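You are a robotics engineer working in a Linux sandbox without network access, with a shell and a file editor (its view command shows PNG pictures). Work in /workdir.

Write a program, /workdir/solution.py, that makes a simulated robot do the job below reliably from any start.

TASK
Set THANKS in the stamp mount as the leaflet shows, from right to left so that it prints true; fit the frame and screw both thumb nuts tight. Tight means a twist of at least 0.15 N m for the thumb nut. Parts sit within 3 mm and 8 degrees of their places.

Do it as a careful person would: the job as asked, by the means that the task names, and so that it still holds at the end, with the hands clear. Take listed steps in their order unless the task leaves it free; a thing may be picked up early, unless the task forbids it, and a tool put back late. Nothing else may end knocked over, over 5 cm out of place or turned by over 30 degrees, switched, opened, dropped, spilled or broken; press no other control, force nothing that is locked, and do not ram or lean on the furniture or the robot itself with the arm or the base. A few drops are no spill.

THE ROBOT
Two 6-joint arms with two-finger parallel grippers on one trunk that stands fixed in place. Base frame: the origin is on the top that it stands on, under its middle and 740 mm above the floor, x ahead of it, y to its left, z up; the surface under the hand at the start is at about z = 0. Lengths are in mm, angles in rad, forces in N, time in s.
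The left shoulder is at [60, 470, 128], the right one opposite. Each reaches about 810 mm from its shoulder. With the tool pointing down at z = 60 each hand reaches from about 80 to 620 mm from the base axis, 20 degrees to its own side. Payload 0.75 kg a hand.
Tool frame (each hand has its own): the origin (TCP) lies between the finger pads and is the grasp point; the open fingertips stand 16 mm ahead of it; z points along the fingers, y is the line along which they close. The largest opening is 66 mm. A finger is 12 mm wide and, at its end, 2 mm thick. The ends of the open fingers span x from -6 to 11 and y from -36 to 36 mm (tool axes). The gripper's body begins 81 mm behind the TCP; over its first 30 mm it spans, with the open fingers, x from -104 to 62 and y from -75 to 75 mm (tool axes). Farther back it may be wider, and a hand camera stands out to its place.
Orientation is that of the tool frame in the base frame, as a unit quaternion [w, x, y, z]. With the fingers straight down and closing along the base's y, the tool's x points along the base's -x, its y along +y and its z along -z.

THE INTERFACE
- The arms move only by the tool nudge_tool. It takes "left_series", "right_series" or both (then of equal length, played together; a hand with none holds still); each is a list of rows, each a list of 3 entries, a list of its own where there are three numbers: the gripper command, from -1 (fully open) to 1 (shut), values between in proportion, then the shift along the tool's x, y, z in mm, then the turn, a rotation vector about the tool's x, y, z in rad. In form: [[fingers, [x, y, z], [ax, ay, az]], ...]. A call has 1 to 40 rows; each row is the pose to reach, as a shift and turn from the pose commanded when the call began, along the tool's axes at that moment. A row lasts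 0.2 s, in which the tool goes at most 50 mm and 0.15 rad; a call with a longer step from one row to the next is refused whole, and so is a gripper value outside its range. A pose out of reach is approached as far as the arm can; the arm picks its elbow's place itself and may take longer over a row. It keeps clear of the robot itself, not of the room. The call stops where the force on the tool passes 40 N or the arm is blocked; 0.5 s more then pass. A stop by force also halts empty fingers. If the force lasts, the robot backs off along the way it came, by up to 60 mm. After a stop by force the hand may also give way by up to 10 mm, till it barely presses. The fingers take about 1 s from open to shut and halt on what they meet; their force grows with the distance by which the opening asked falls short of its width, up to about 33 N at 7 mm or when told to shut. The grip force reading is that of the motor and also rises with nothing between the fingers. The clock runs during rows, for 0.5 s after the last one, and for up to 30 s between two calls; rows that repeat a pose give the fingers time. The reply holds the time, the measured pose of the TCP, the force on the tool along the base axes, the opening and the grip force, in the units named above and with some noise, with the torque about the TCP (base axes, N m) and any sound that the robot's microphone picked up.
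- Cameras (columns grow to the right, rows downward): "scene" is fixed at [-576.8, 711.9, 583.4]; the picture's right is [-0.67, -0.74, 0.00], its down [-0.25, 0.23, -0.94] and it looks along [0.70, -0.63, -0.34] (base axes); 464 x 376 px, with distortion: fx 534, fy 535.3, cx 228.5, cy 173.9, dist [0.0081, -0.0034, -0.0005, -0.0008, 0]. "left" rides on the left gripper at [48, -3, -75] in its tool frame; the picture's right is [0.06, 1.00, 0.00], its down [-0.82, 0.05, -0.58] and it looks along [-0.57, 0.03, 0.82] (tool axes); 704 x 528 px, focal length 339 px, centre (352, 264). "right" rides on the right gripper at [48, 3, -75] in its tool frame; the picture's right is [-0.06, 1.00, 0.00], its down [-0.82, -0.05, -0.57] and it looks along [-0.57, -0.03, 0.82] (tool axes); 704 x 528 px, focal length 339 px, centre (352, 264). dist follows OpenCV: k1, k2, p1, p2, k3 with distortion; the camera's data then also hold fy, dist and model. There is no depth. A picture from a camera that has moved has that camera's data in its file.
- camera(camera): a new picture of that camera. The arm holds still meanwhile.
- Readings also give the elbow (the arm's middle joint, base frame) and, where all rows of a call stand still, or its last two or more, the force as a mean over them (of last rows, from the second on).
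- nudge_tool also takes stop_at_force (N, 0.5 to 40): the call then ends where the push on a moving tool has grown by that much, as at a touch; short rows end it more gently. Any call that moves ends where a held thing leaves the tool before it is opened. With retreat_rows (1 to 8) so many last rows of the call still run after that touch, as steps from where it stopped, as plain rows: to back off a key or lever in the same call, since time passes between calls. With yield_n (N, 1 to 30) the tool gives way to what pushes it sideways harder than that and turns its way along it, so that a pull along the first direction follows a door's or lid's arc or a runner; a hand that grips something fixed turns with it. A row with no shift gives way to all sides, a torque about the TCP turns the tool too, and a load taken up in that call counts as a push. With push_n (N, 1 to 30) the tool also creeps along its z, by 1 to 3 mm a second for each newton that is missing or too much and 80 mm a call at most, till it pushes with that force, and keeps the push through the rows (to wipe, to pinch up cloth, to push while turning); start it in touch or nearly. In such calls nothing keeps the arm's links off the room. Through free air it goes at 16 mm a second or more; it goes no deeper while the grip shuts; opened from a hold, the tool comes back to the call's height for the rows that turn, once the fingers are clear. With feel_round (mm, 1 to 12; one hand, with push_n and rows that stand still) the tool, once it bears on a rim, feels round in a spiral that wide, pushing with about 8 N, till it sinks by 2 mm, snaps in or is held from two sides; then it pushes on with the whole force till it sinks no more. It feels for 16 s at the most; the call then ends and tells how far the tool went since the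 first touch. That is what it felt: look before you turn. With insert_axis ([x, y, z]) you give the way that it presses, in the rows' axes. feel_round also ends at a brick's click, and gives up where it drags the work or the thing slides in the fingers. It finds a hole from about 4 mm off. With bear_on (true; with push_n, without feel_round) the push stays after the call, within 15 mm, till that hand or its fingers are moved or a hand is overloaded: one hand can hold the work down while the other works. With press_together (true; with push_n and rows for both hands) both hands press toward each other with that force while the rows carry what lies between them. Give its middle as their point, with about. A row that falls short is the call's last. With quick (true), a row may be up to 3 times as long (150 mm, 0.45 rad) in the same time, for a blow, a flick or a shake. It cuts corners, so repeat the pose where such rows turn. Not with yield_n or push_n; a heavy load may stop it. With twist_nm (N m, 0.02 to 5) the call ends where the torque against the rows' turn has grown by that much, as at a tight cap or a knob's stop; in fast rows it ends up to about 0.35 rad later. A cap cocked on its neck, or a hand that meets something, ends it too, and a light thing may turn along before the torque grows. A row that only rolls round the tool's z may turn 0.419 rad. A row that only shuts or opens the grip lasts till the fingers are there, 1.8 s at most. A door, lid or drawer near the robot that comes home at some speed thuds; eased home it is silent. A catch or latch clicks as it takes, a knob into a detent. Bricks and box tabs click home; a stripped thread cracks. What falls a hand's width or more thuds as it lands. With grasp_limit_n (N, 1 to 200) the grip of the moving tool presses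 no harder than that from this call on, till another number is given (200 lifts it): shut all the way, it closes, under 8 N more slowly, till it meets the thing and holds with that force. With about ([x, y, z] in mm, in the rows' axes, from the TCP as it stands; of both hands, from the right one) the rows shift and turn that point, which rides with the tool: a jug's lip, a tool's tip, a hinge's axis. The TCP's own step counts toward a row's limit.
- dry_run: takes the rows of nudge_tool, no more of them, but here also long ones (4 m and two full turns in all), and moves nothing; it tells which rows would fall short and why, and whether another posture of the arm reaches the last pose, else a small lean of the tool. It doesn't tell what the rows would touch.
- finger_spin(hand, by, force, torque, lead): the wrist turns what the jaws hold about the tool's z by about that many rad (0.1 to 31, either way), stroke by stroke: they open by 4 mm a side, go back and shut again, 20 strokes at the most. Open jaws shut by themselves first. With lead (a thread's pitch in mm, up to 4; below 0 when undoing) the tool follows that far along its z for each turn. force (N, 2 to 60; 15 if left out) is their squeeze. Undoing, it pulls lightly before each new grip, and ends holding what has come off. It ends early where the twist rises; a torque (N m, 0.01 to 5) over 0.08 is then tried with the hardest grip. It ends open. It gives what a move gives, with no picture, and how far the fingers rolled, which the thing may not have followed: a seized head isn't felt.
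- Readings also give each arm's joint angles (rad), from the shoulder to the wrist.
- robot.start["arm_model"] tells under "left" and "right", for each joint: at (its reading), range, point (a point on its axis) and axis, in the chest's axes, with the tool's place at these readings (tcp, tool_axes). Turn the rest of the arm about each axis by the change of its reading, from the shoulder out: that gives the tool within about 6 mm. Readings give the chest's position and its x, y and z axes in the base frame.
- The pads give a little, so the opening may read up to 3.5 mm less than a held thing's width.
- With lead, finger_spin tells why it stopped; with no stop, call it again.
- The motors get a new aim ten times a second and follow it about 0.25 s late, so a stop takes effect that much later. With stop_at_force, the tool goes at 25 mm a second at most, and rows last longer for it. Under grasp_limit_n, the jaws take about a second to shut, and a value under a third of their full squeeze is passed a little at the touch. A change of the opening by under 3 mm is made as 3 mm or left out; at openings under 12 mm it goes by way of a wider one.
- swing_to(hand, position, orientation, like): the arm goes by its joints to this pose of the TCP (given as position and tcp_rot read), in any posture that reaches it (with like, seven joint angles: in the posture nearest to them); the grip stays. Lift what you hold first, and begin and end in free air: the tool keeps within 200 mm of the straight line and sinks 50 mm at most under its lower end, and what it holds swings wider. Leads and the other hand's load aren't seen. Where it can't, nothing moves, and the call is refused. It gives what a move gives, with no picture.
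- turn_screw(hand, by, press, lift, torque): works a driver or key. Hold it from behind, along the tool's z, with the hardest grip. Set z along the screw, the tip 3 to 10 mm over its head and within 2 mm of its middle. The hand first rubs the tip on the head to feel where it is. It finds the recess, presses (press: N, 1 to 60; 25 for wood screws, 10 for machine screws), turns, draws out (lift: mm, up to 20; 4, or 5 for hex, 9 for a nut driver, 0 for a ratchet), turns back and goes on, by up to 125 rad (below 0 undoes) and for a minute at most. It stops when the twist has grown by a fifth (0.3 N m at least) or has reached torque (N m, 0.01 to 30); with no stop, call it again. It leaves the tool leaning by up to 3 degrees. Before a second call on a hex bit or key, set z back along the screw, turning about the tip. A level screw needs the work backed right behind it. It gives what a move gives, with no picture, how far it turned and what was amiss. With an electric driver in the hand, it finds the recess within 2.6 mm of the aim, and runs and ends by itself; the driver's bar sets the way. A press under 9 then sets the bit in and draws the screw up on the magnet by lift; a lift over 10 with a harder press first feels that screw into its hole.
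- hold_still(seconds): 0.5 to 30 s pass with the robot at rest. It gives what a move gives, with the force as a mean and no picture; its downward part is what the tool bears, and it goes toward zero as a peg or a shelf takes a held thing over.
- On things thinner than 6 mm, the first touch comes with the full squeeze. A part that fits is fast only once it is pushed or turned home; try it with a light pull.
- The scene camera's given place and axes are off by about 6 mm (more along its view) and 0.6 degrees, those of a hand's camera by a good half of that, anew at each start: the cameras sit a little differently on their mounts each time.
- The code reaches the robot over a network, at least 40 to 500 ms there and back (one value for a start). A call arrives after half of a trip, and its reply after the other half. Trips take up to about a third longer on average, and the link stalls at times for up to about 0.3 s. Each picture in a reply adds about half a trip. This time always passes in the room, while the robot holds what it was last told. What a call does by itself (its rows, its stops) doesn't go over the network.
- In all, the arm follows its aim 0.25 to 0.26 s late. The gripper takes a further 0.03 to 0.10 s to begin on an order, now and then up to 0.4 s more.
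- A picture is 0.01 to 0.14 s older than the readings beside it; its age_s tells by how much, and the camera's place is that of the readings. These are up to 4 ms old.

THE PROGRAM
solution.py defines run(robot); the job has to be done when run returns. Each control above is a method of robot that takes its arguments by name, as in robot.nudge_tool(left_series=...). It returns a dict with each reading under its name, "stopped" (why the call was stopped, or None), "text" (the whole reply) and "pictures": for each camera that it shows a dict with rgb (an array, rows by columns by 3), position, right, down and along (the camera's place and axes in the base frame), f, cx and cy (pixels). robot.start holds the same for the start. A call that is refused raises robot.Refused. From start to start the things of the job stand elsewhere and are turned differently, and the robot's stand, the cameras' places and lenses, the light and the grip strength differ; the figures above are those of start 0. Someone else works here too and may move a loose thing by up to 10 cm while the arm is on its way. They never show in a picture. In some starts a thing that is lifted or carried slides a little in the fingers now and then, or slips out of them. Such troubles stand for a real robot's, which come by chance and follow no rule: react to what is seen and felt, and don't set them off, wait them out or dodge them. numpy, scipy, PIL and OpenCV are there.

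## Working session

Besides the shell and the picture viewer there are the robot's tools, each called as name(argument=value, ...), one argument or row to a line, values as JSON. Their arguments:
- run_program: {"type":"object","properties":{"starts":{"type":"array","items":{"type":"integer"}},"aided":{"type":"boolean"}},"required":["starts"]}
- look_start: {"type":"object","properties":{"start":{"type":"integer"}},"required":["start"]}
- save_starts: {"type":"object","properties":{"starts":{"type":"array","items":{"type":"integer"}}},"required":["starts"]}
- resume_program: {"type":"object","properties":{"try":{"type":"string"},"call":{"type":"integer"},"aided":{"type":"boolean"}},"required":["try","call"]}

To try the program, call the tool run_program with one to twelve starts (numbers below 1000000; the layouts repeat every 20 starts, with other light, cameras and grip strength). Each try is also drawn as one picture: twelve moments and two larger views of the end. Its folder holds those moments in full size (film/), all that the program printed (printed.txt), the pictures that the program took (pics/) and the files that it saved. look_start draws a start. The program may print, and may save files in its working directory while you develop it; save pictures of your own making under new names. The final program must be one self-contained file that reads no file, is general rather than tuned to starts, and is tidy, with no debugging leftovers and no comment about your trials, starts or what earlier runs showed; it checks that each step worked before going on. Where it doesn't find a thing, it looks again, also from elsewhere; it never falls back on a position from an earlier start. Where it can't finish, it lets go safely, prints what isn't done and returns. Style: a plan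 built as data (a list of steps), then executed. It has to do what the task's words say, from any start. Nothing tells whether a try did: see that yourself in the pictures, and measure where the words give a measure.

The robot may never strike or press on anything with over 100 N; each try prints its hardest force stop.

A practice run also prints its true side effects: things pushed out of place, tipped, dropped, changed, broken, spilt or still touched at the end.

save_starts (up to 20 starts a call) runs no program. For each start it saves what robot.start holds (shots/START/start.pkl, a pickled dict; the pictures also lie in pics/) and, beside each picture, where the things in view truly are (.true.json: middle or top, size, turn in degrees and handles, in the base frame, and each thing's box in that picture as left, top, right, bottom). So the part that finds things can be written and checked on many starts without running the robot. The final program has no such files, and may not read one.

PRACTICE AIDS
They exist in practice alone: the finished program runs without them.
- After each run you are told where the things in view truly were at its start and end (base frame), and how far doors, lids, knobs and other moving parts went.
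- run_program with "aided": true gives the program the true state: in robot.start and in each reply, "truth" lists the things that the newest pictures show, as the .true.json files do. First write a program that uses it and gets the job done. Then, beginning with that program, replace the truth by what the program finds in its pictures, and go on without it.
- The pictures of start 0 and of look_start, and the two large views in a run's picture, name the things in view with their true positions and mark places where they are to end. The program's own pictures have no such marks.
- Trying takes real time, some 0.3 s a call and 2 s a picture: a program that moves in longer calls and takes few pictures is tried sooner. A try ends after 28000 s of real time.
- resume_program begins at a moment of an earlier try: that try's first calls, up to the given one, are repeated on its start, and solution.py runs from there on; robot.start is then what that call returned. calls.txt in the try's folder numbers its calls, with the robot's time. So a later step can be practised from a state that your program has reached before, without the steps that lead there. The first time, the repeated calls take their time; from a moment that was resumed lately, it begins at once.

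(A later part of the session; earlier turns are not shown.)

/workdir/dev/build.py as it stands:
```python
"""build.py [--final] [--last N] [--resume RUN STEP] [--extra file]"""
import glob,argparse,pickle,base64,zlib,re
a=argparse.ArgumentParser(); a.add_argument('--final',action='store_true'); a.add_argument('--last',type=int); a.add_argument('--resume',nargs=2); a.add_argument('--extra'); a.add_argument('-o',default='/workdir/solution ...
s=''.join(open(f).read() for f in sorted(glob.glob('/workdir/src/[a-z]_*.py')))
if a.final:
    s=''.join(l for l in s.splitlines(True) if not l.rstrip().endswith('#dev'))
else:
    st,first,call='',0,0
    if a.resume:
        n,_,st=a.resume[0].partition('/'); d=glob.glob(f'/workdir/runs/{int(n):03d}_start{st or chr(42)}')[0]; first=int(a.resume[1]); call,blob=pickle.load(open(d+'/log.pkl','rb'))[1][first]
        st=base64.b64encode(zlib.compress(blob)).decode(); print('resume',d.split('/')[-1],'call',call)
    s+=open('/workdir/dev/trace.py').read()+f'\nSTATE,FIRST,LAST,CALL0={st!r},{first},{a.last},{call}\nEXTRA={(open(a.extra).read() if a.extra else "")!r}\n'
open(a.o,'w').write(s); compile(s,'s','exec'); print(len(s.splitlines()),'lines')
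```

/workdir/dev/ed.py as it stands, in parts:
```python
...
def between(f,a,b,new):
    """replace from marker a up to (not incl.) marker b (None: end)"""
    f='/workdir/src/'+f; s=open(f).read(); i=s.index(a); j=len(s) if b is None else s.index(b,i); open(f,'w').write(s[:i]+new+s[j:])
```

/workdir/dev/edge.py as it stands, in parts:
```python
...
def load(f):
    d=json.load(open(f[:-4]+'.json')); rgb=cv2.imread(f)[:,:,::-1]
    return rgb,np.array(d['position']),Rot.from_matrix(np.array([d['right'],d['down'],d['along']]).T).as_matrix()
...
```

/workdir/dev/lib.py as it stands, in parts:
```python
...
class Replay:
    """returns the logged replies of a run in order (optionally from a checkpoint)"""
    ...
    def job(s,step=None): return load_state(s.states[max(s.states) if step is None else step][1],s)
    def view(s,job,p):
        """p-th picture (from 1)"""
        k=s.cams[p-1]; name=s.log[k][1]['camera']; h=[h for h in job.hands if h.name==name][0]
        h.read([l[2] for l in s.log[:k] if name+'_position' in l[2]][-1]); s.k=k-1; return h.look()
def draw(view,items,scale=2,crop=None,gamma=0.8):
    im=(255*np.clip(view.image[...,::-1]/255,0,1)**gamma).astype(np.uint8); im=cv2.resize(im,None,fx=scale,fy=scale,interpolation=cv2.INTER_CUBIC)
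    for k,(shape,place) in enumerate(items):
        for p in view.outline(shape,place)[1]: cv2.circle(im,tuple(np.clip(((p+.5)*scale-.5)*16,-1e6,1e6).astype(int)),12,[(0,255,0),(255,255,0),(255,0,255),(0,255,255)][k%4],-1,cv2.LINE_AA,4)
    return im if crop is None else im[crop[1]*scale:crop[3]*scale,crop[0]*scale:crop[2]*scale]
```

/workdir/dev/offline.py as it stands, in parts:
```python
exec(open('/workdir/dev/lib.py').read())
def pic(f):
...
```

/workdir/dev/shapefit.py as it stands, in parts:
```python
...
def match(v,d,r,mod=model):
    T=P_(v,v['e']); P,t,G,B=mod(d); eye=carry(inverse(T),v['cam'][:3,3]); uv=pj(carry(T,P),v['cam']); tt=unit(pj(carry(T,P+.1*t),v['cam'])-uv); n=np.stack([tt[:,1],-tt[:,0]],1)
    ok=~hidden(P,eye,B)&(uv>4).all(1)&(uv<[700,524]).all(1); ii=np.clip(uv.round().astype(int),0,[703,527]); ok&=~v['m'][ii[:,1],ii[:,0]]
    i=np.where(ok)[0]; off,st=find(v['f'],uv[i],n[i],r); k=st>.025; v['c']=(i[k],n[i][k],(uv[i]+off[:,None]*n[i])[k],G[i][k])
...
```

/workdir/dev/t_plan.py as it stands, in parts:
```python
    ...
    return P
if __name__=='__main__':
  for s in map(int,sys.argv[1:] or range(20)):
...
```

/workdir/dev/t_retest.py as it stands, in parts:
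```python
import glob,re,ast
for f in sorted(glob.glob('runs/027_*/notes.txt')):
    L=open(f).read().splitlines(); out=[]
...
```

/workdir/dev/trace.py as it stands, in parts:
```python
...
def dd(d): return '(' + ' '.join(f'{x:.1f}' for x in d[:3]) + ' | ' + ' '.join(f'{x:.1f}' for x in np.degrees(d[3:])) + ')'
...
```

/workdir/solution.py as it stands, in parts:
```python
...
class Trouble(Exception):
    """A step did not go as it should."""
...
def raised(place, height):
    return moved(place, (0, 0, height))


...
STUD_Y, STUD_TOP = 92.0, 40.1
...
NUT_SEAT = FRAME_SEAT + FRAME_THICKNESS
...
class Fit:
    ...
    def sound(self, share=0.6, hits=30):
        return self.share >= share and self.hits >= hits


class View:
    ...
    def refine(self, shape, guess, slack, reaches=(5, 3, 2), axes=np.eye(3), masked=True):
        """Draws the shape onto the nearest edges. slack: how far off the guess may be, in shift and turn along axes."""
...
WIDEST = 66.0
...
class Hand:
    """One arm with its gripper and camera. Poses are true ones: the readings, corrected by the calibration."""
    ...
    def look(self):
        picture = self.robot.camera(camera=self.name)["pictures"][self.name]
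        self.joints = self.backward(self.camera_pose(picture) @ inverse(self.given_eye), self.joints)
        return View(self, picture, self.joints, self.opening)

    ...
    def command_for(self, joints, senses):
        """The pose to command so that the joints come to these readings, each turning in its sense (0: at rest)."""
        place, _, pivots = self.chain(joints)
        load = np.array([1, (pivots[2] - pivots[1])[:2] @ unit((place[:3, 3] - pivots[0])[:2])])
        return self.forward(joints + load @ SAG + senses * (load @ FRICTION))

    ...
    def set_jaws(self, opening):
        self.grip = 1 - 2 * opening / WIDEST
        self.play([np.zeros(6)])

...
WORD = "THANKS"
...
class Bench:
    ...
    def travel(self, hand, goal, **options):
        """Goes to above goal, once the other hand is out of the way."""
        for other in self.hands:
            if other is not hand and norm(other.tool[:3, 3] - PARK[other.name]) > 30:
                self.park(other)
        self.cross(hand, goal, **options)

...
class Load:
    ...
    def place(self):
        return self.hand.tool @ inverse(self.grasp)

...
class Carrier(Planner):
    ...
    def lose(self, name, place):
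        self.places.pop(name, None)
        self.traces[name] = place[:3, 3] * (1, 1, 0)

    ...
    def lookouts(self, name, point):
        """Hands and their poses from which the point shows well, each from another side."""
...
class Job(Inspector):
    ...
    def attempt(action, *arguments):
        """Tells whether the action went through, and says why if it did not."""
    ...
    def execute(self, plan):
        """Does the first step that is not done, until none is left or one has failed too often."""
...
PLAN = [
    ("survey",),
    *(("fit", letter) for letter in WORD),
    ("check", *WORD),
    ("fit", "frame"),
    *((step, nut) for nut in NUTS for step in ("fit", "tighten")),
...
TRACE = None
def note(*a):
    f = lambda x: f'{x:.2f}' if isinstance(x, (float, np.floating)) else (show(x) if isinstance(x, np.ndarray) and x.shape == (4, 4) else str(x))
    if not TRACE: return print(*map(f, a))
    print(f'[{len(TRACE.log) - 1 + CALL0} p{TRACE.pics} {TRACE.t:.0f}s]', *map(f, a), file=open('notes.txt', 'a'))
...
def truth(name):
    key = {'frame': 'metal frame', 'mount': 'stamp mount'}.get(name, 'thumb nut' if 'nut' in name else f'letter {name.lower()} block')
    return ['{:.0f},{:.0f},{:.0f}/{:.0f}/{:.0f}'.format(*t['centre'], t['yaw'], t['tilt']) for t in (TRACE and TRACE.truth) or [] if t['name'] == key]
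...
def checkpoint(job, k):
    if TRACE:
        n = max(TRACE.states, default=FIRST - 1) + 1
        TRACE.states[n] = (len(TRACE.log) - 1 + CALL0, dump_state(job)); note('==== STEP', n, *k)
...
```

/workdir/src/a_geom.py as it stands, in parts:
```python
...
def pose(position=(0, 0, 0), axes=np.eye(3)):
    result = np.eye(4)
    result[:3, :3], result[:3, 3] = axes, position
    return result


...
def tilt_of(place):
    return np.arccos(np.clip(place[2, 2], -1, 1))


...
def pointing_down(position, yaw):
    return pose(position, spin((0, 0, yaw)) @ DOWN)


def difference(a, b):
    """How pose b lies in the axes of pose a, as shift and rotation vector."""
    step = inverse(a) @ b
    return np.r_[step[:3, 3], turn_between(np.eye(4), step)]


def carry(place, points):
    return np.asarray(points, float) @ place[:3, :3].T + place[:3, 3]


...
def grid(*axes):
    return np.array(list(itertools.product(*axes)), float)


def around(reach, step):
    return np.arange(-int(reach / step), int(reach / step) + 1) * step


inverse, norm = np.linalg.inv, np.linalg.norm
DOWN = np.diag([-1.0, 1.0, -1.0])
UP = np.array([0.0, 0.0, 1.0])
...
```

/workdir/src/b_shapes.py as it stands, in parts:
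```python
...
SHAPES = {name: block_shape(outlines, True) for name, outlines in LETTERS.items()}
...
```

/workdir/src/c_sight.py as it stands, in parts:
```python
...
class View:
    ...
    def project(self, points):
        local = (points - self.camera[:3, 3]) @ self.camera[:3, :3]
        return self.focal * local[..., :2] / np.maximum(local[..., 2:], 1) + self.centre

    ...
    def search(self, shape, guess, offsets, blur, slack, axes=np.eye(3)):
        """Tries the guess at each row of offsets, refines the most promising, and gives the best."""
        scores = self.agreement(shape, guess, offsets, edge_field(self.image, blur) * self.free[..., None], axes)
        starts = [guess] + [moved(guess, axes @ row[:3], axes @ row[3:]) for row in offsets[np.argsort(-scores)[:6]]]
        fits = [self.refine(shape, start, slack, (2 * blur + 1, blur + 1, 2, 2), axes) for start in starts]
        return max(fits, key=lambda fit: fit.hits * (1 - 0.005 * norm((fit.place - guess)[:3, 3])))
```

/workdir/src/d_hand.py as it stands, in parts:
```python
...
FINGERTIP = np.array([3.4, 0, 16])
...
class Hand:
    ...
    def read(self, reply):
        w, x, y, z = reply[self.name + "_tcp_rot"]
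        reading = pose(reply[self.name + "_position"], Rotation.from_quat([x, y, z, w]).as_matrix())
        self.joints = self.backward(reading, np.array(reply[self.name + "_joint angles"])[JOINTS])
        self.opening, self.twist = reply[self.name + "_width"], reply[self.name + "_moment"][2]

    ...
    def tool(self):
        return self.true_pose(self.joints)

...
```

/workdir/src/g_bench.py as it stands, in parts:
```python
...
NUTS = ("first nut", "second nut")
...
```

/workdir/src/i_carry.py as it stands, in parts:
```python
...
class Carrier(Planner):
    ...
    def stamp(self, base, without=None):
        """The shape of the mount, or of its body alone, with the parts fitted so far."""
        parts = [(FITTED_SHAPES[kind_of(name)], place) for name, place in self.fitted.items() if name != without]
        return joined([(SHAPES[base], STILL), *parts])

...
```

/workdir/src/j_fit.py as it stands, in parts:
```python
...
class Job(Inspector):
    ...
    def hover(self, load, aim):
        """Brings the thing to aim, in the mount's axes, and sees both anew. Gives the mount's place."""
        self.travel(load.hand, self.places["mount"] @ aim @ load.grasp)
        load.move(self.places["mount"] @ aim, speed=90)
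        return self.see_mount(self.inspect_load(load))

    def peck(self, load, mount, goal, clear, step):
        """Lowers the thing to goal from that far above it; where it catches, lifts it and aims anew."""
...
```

```bash
cd /workdir; cat > dev/t_held.py <<'E'
exec(open('/workdir/dev/lib.py').read())
import re,sys,ast
from multiprocessing import Pool
OLD=(grid(around(4, 1), around(2, 1), np.arange(-2, 7), [0], [0], [0]),(3, 1.5, 1, 0.004, 0.008, 0.002))
NEW=(grid(around(4, 1), around(2, 1), np.arange(-2, 7), [0], around(0.1,0.1), [0]),(3, 1.5, 1, 0.004, 0.08, 0.002))
def one(d):
    run=d.split('/')[-1].replace('_start','/'); R=Replay(run); job=R.job(); out=[]; grasps={}
    for l in open(d+'/notes.txt'):
        if re.search(r'\] take \w+ nut',l): grasps={}
        m=re.match(r'\[\d+ p(\d+) \d+s\] (held (\w+ nut)|on stud)',l)
        if not m: continue
        v=R.view(job,int(m[1])); 
        if tilt_of(v.tool@pose(axes=DOWN))>0.2: continue
        T=[[float(x) for x in re.split('[,/]',t)] for t in re.findall(r"'([-\d,/]+)'",l)]
        t=min(T,key=lambda t:norm(np.array(t[:3])-v.tool[:3,3]))
        job.fitted={k:p for k,p in job.fitted.items() if k not in NUTS}
        v.covers=[(job.stamp('mount'),job.places['mount'])]; row=[run,int(m[1]),t[4]]
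        for key,(offsets,slack) in (('old',OLD),('new',NEW)):
            guess=v.tool@inverse(grasps.get(key,pointing_down((0,0,2.2),0)@pose(-FINGERTIP)))
            fit=v.search(SHAPES['nut'],guess,offsets,2.0,slack,v.tool[:3,:3]); grasps[key]=inverse(fit.place)@v.tool
            row+=[carry(fit.place,5.5*UP)-t[:3],np.degrees(tilt_of(fit.place)),fit.share]
        out.append(row)
    return out
if __name__=='__main__':
    rows=sum(Pool(4).map(one,sorted(glob.glob('/workdir/runs/031_start*')+glob.glob('/workdir/runs/027_start*'))),[])
    pickle.dump(rows,open('/tmp/held.pkl','wb'))
    for r in rows:
        if r[2]>=3 or norm(r[3]-r[6])>0.9 or abs(r[7]-r[2])>1.6: print(r[0],r[1],'true tilt',r[2],'old',r[3].round(1),f'{r[4]:.1f} {r[5]:.2f}','new',r[6].round(1),f'{r[7]:.1f} {r[8]:.2f}')
    calm=[r for r in rows if r[2]<2]; print(len(rows),len(calm),'new-old sd',np.std([r[6]-r[3] for r in calm],0),'mean',np.mean([r[6]-r[3] for r in calm],0),'share',np.mean([r[5] for r in calm]),np.mean([r[8] for r in calm]),min(r[8] for r in rows))
E
nproc; timeout 560 python3 dev/t_held.py
```

```text
2
027/415 55 true tilt 180.0 old [-5.8  2.6 -0.3] 0.2 0.96 new [-5.8  2.8 -0.6] 0.3 0.97
027/415 56 true tilt 180.0 old [-6.4  2.2  0. ] 0.2 0.89 new [-6.4  2.3 -0.2] 0.1 0.89
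031/514 59 true tilt 3.0 old [-4.8 -6.5 -0.8] 0.4 0.81 new [-4.8 -6.8 -0.4] 1.9 0.89
031/514 61 true tilt 6.0 old [-4.6 -4.6 -3. ] 0.6 0.61 new [-4.7 -6.8  0.1] 5.5 0.93
031/514 62 true tilt 4.0 old [-4.9 -5.9 -1.8] 0.5 0.74 new [-4.9 -7.1 -0.1] 3.3 0.93
031/514 63 true tilt 4.0 old [-3.  -5.  -1.7] 1.3 0.83 new [-3.5 -5.  -1.1] 3.1 0.91
031/516 49 true tilt 1.0 old [ 3.6 -3.7 -1.9] 0.8 0.77 new [ 3.6 -4.5 -3.2] 1.9 0.74
031/516 50 true tilt 2.0 old [ 4.3 -3.2 -1.1] 0.8 0.69 new [ 4.2 -5.  -3.5] 6.2 0.72
031/516 51 true tilt 1.0 old [ 3.3 -3.7 -1.9] 1.0 0.82 new [ 3.2 -5.4 -4.5] 5.7 0.77
031/516 52 true tilt 0.0 old [ 3.9 -3.7 -1.5] 0.6 0.87 new [ 3.9 -5.1 -3.6] 4.0 0.86
031/517 55 true tilt 0.0 old [ 1.4  1.3 -0.6] 0.4 0.92 new [ 1.5  2.7 -2.5] 3.6 0.94
031/518 55 true tilt 4.0 old [-2.8  2.3 -3.2] 0.3 0.77 new [-2.9  0.3 -0.3] 4.3 0.89
031/518 56 true tilt 4.0 old [-2.6  2.2 -3.4] 0.1 0.76 new [-2.7  0.4 -0.6] 3.8 0.92
031/518 57 true tilt 3.0 old [-1.2  1.4 -2.6] 0.4 0.77 new [-2.8  1.5 -0. ] 3.1 0.82
031/522 57 true tilt 0.0 old [-0.2 -5.  -4. ] 3.7 0.58 new [ 1.2 -4.2 -2.1] 0.3 0.88
173 162 new-old sd [0.11 0.24 0.38] mean [ 0.01 -0.01 -0.04] share 0.8830576841082403 0.8857574484858148 0.7142857142857143
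```

```bash
cd /workdir && cat > /tmp/t2.py <<'E'
src=open('/workdir/dev/t_held.py').read().split("def one")[0]; exec(src)
ims=[]
for run,p in (('31/516',50),('31/516',52),('31/517',55),('31/518',55),('31/522',57)):
    R=Replay(run); job=R.job(); v=R.view(job,p); job.fitted={k:q for k,q in job.fitted.items() if k not in NUTS}
    v.covers=[(job.stamp('mount'),job.places['mount'])]; guess=v.tool@inverse(pointing_down((0,0,2.2),0)@pose(-FINGERTIP)); col=[]
    for offsets,slack in (OLD,NEW):
        f=v.search(SHAPES['nut'],guess,offsets,2.0,slack,v.tool[:3,:3]); print(run,p,dd(difference(guess,f.place)),f.hits,f.in_sight)
        c=v.project(carry(f.place,8*UP)).astype(int) if not col else c
        col.append(draw(v,[(SHAPES['nut'],f.place)],3,(c[0]-60,c[1]-65,c[0]+60,c[1]+65),0.6))
    ims.append(np.vstack(col))
cv2.imwrite('/tmp/m.png',np.hstack(ims))
E
python3 /tmp/t2.py
```

```text
31/516 50 (-0.2 0.1 1.9 | 0.0 -0.5 0.0) 50 68
31/516 50 (2.5 -0.0 -1.1 | -0.0 -6.5 0.0) 54 72
31/516 52 (0.5 -0.1 0.7 | 0.0 -0.8 0.0) 60 68
31/516 52 (2.2 -0.1 -1.0 | 0.0 -4.6 -0.0) 61 72
31/517 55 (-0.1 -0.0 -0.0 | 0.0 -0.5 0.0) 65 71
31/517 55 (-0.0 -0.0 -0.0 | 0.0 -0.9 0.0) 66 71
31/518 55 (1.4 -0.0 -7.2 | -0.0 0.4 0.0) 52 75
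31/518 55 (-1.0 -0.0 -4.3 | -0.0 5.6 -0.0) 65 73
31/522 57 (2.6 -0.0 -1.3 | 0.0 0.5 -0.0) 42 73
31/522 57 (0.9 -0.0 0.7 | -0.0 4.0 0.0) 63 72
```

View /tmp/m.png

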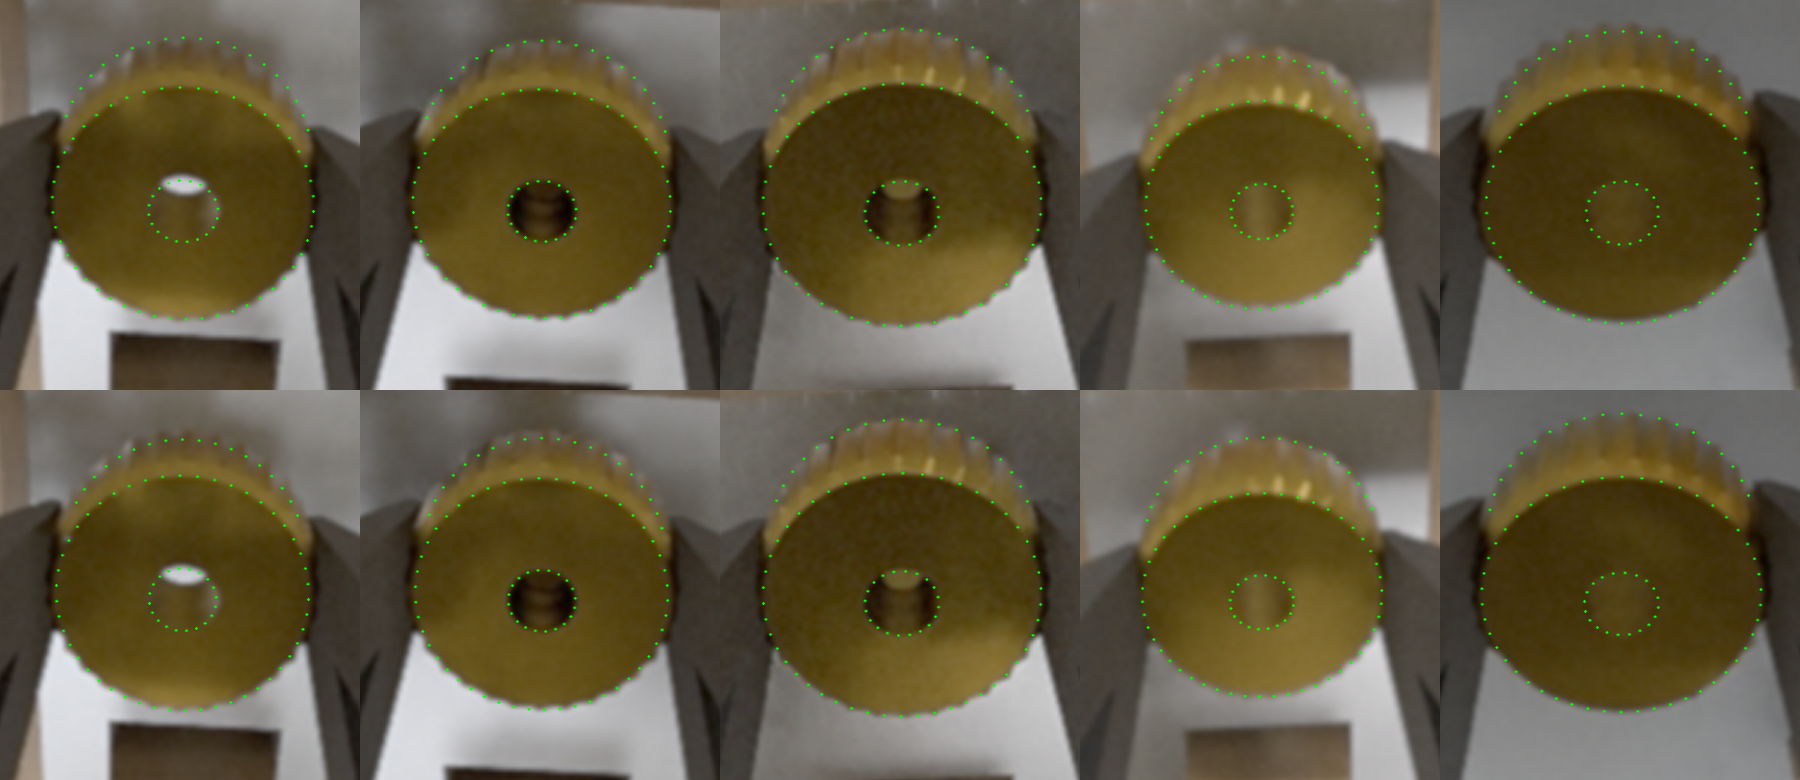

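```bash
cd /workdir && python3 - <<'E'
exec(open('/workdir/dev/ed.py').read())
between('j_fit.py','''        """Puts the nut onto its stud, sees that it has''','''        self.fitted[load.name], self.places[load.name], self.load = start''','''        """Puts the nut onto its stud, sees that it has not just tipped in the fingers, and gives it a first turn."""
        start = raised(load.seat, STUD_TOP - NUT_SEAT - 5)
        mount = self.peck(load, self.hover(load, raised(start, 31)), start, 10, 2.6)
        view, slack = load.hand.look(), (3, 1.5, 2, 0.01, 0.15, 0.002)
        fit = view.refine(SHAPES["nut"], load.place, slack, (8, 5, 3, 2, 2), view.tool[:3, :3])
        note('on stud', inverse(mount) @ fit.place, fit.hits, fit.share, truth(load.name))  #dev
        if not fit.sound(0.5) or (inverse(mount) @ fit.place)[2, 3] > STUD_TOP - 1.5:
            raise Trouble(f"{load.name} is not seen down on its stud")
''')
E
python3 dev/build.py --final && python3 dev/lint.py && grep -n "def set_nut" -A12 solution.py; for s in 301 306 334; do echo == $s; grep -E "TROUBLE|DROP|fallen" runs/026_start$s/notes.txt | cut -c1-220 | head -8; done; cat dev/x_drop.py
```

```text
1699 lines
once: []
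attrs never read set()
non-ascii set()
1579:    def set_nut(self, load):
1580-        """Puts the nut onto its stud, sees that it has not just tipped in the fingers, and gives it a first turn."""
1581-        start = raised(load.seat, STUD_TOP - NUT_SEAT - 5)
1582-        mount = self.peck(load, self.hover(load, raised(start, 31)), start, 10, 2.6)
1583-        view, slack = load.hand.look(), (3, 1.5, 2, 0.01, 0.15, 0.002)
1584-        fit = view.refine(SHAPES["nut"], load.place, slack, (8, 5, 3, 2, 2), view.tool[:3, :3])
1585-        if not fit.sound(0.5) or (inverse(mount) @ fit.place)[2, 3] > STUD_TOP - 1.5:
1586-            raise Trouble(f"{load.name} is not seen down on its stud")
1587-        self.fitted[load.name], self.places[load.name], self.load = start, self.places["mount"] @ start, None
1588-        self.stroke(load.name, load.hand)
1589-
1590-    def grip_nut(self, name, hand, mount):
1591-        """Comes down on the nut on its stud with the wrist turned back, and shuts the fingers."""
== 301
[0 p0 0s] DROPS {'H': np.int64(0), 'N': np.int64(1), 'S': np.int64(1), 'first nut': np.int64(1)}
[60 p19 103s] DROPPED H <101.6 -209.3 62.1 y-45.7 t0.2,-0.1> ['98,-212,14/-44/0']
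[60 p19 103s] TROUBLE fit H let go on purpose
[118 p30 197s] DROPPED N <290.4 -56.8 61.9 y-90.5 t-0.0,-0.1> ['282,-82,61/99/0']
[118 p30 197s] TROUBLE fit N let go on purpose
[160 p40 278s] TROUBLE fit K not seen at its seat: K
[197 p48 339s] DROPPED S <231.4 -6.5 61.7 y-70.5 t-0.4,-0.0> ['167,2,30/-49/0']
[197 p48 339s] TROUBLE fit S let go on purpose
== 306
[0 p0 0s] DROPS {'T': np.int64(1), 'N': np.int64(2), 'K': np.int64(1), 'second nut': np.int64(1)}
[40 p15 82s] DROPPED T <343.5 -106.4 63.3 y-83.9 t0.4,-1.0> ['452,-52,9/34/90']
[40 p15 82s] TROUBLE fit T let go on purpose
[50 p18 105s] fallen T 3 3 <464.5 -50.8 10.0 y-177.2 t-57.2,-3.0> 344 0.82 [450.48 -51.55   9.79] ['452,-52,9/34/90']
[147 p34 329s] DROPPED N <332.9 -54.2 61.7 y-90.0 t0.1,-0.1> ['347,-60,36/-100/75']
[147 p34 329s] TROUBLE fit N let go on purpose
[160 p38 360s] TROUBLE fit N not seen at its seat: N
[167 p41 378s] fallen N 3 3 <332.9 -57.2 31.8 y82.5 t53.7,-9.8> 337 0.75 [346.03 -59.65  35.97] ['347,-60,36/-100/75']
== 334
[0 p0 0s] DROPS {'A': np.int64(0), 'S': np.int64(1), 'frame': np.int64(1), 'second nut': np.int64(2)}
[101 p25 199s] DROPPED A <442.0 -29.3 62.8 y-178.8 t-0.4,-0.0> ['420,-41,9/2/90']
[101 p25 199s] TROUBLE fit A let go on purpose
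[111 p28 222s] fallen A 3 2 <434.0 -47.2 9.7 y-179.2 t-57.3,-1.5> 335 0.76 [419.99 -47.6    9.98] ['420,-41,9/2/90']
[203 p44 422s] DROPPED S <343.6 -42.9 62.4 y-76.1 t0.1,-0.1> ['487,-92,9/163/90']
[203 p44 422s] TROUBLE fit S let go on purpose
[253 p64 518s] fallen S 3 3 <487.5 -114.6 12.1 y100.4 t-9.7,56.4> 334 0.80 [ 485.1  -100.78   11.33] ['487,-92,9/163/90']
[339 p75 710s] DROPPED frame <293.3 -104.0 80.5 y112.2 t-0.3,0.1> ['278,-104,33/-1/17']
# practice only: lets go of things on the way, to exercise the recovery
rng = np.random.default_rng(int(abs(TRACE.start['left_position'][0] * 1000 + TRACE.start['right_position'][1] * 77)))
due = {n: rng.choice([0, 1, 2], p=[.3, .55, .15]) for n in (*WORD, 'frame', *NUTS) if rng.random() < .5}
note('DROPS', due)
plain = Hand.play
def play(self, steps, **options):
    load = job.load
    if load and load.hand is self and load.name in due and len(steps) >= 4:
        due[load.name] -= 1
        if due[load.name] < 0:
            del due[load.name]
            k = len(steps) - 1 if len(steps) < 8 else int(rng.integers(3, len(steps)))
            g = 1 - 2 * (self.opening + 14) / WIDEST
            series = [[self.grip if i < k - 2 else g, s[:3].tolist(), s[3:].tolist()] for i, s in enumerate(steps[:k + 1])]
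            self.read(self.robot.nudge_tool(**{self.name + '_series': series}))
            self.aim, self.aim_known = self.command_for(self.joints, 0), False
            self.set_jaws(0)
            self.robot.camera(camera=self.name)
            note('DROPPED', load.name, load.place, truth(load.name))
            raise Trouble('let go on purpose')
    return plain(self, steps, **options)
Hand.play = play
job.execute(PLAN)
```

```bash
cd /workdir && cat > /tmp/t3.py <<'E'
import glob,pickle,re,numpy as np
n=0
for f in sorted(glob.glob('runs/0[123]*/log.pkl')):
    r=int(f[5:8])
    if r<18 or r in (23,25,26): continue
    log=pickle.load(open(f,'rb'))[0]; n+=1; notes=open(f[:-7]+'notes.txt').read()
    for k,(m,kw,rep) in enumerate(log):
        if rep.get('stopped') and 'left the tool' in rep['stopped']:
            h='left' if 'left_series' in kw else 'right'
            j=max(i for i in range(k) if log[i][0]=='nudge_tool' and len(log[i][1].get(h+'_series',[]))==1 and log[i][1][h+'_series'][0][0]>.99)
            what=re.findall(r'\[%d p\d+ \d+s\] TROUBLE (\w+ \w+)'%k,notes)
            print(f[5:-8],what,'calls since grip',k-j,'dt %.1f'%(rep['time_s']-log[j][2]['time_s']),'moved',(np.array(rep[h+'_position'])-log[j][2][h+'_position']).round(0),'grip N',log[j][2][h+'_grasp_force'])
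print(n,'runs')
E
python3 /tmp/t3.py
```

```text
018_start11 [] calls since grip 1 dt 2.3 moved [ 3. -0. 64.] grip N 26.6
018_start2 [] calls since grip 4 dt 10.3 moved [94. 54. 44.] grip N 33.0
018_start9 [] calls since grip 1 dt 2.1 moved [ 2.  1. 62.] grip N 28.8
020_start2 ['fit first'] calls since grip 1 dt 2.3 moved [-0.  0. 72.] grip N 33.1
021_start7 ['fit second'] calls since grip 1 dt 3.0 moved [-1.  1. 72.] grip N 28.8
021_start7 ['fit second'] calls since grip 2 dt 5.9 moved [-85.  14.  62.] grip N 28.8
022_start202 ['fit second'] calls since grip 2 dt 4.7 moved [ 76. -93.  66.] grip N 29.0
022_start203 ['fit second'] calls since grip 1 dt 2.6 moved [-2.  2. 71.] grip N 33.2
022_start211 ['fit frame'] calls since grip 1 dt 2.7 moved [ 1. -1. 73.] grip N 32.8
022_start214 ['fit first'] calls since grip 1 dt 2.4 moved [ 1.  1. 72.] grip N 26.9
022_start214 ['fit second'] calls since grip 1 dt 2.2 moved [-0.  1. 73.] grip N 26.1
024_start410 ['fit second'] calls since grip 1 dt 2.1 moved [-0.  1. 71.] grip N 23.7
024_start411 ['fit frame'] calls since grip 1 dt 2.2 moved [ 1. -1. 69.] grip N 23.7
024_start411 ['fit second'] calls since grip 1 dt 2.7 moved [ 0. -0. 73.] grip N 23.8
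024_start411 ['fit second'] calls since grip 1 dt 2.3 moved [ 0. -0. 71.] grip N 24.1
027_start415 ['fit first'] calls since grip 2 dt 4.8 moved [-8. 85. 71.] grip N 24.6
027_start419 ['fit frame'] calls since grip 1 dt 2.3 moved [-1.  1. 70.] grip N 28.7
74 runs
```

```bash
cd /workdir && cp solution.py /tmp/final_032.py && cp -r src /tmp/src_032 && cat > dev/x_dropframe.py <<'E'
# practice only: lets go of the frame on its way, then (ONLY_LOOK) takes the close looks and ends
ONLY_LOOK = True
rng = np.random.default_rng(int(abs(TRACE.start['left_position'][0] * 1000 + TRACE.start['right_position'][1] * 77)))
due = {'frame': rng.choice([1, 2], p=[.8, .2])}
plain = Hand.play
def play(self, steps, **options):
    load = job.load
    if load and load.hand is self and load.name in due and len(steps) >= 3:
        due[load.name] -= 1
        if due[load.name] < 0:
            del due[load.name]
            k = len(steps) - 1 if len(steps) < 5 else int(rng.integers(3, len(steps)))
            g = 1 - 2 * (self.opening + 8) / WIDEST
            series = [[self.grip if i < k - 2 else g, s[:3].tolist(), s[3:].tolist()] for i, s in enumerate(steps[:k + 1])]
            self.read(self.robot.nudge_tool(**{self.name + '_series': series}))
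            self.aim, self.aim_known = self.command_for(self.joints, 0), False
            self.set_jaws(0)
            self.robot.camera(camera=self.name)
            note('DROPPED', k, len(steps), load.name, load.place, truth(load.name))
            raise Trouble('let go on purpose')
    return plain(self, steps, **options)
Hand.play = play
if ONLY_LOOK:
    job.clear = lambda: None
    job.execute(PLAN[:8]); del job.clear
    if not job.attempt(job.fit, 'frame'):
        point = job.load.place[:3, 3] * (1, 1, 0)
        job.attempt(job.recover); job.fitted.pop('frame', None); job.lose('frame', pose(point))
        checkpoint(job, ('looking',))
        for hand, goal in job.lookouts('frame', point):
            job.travel(hand, goal, opening=WIDEST); hand.look(); note('LOOKOUT', truth('frame'))
else:
    job.execute(PLAN[:9] + [('check', *WORD, 'frame')])
E
python3 dev/build.py --extra dev/x_dropframe.py
```

```text
1785 lines
```

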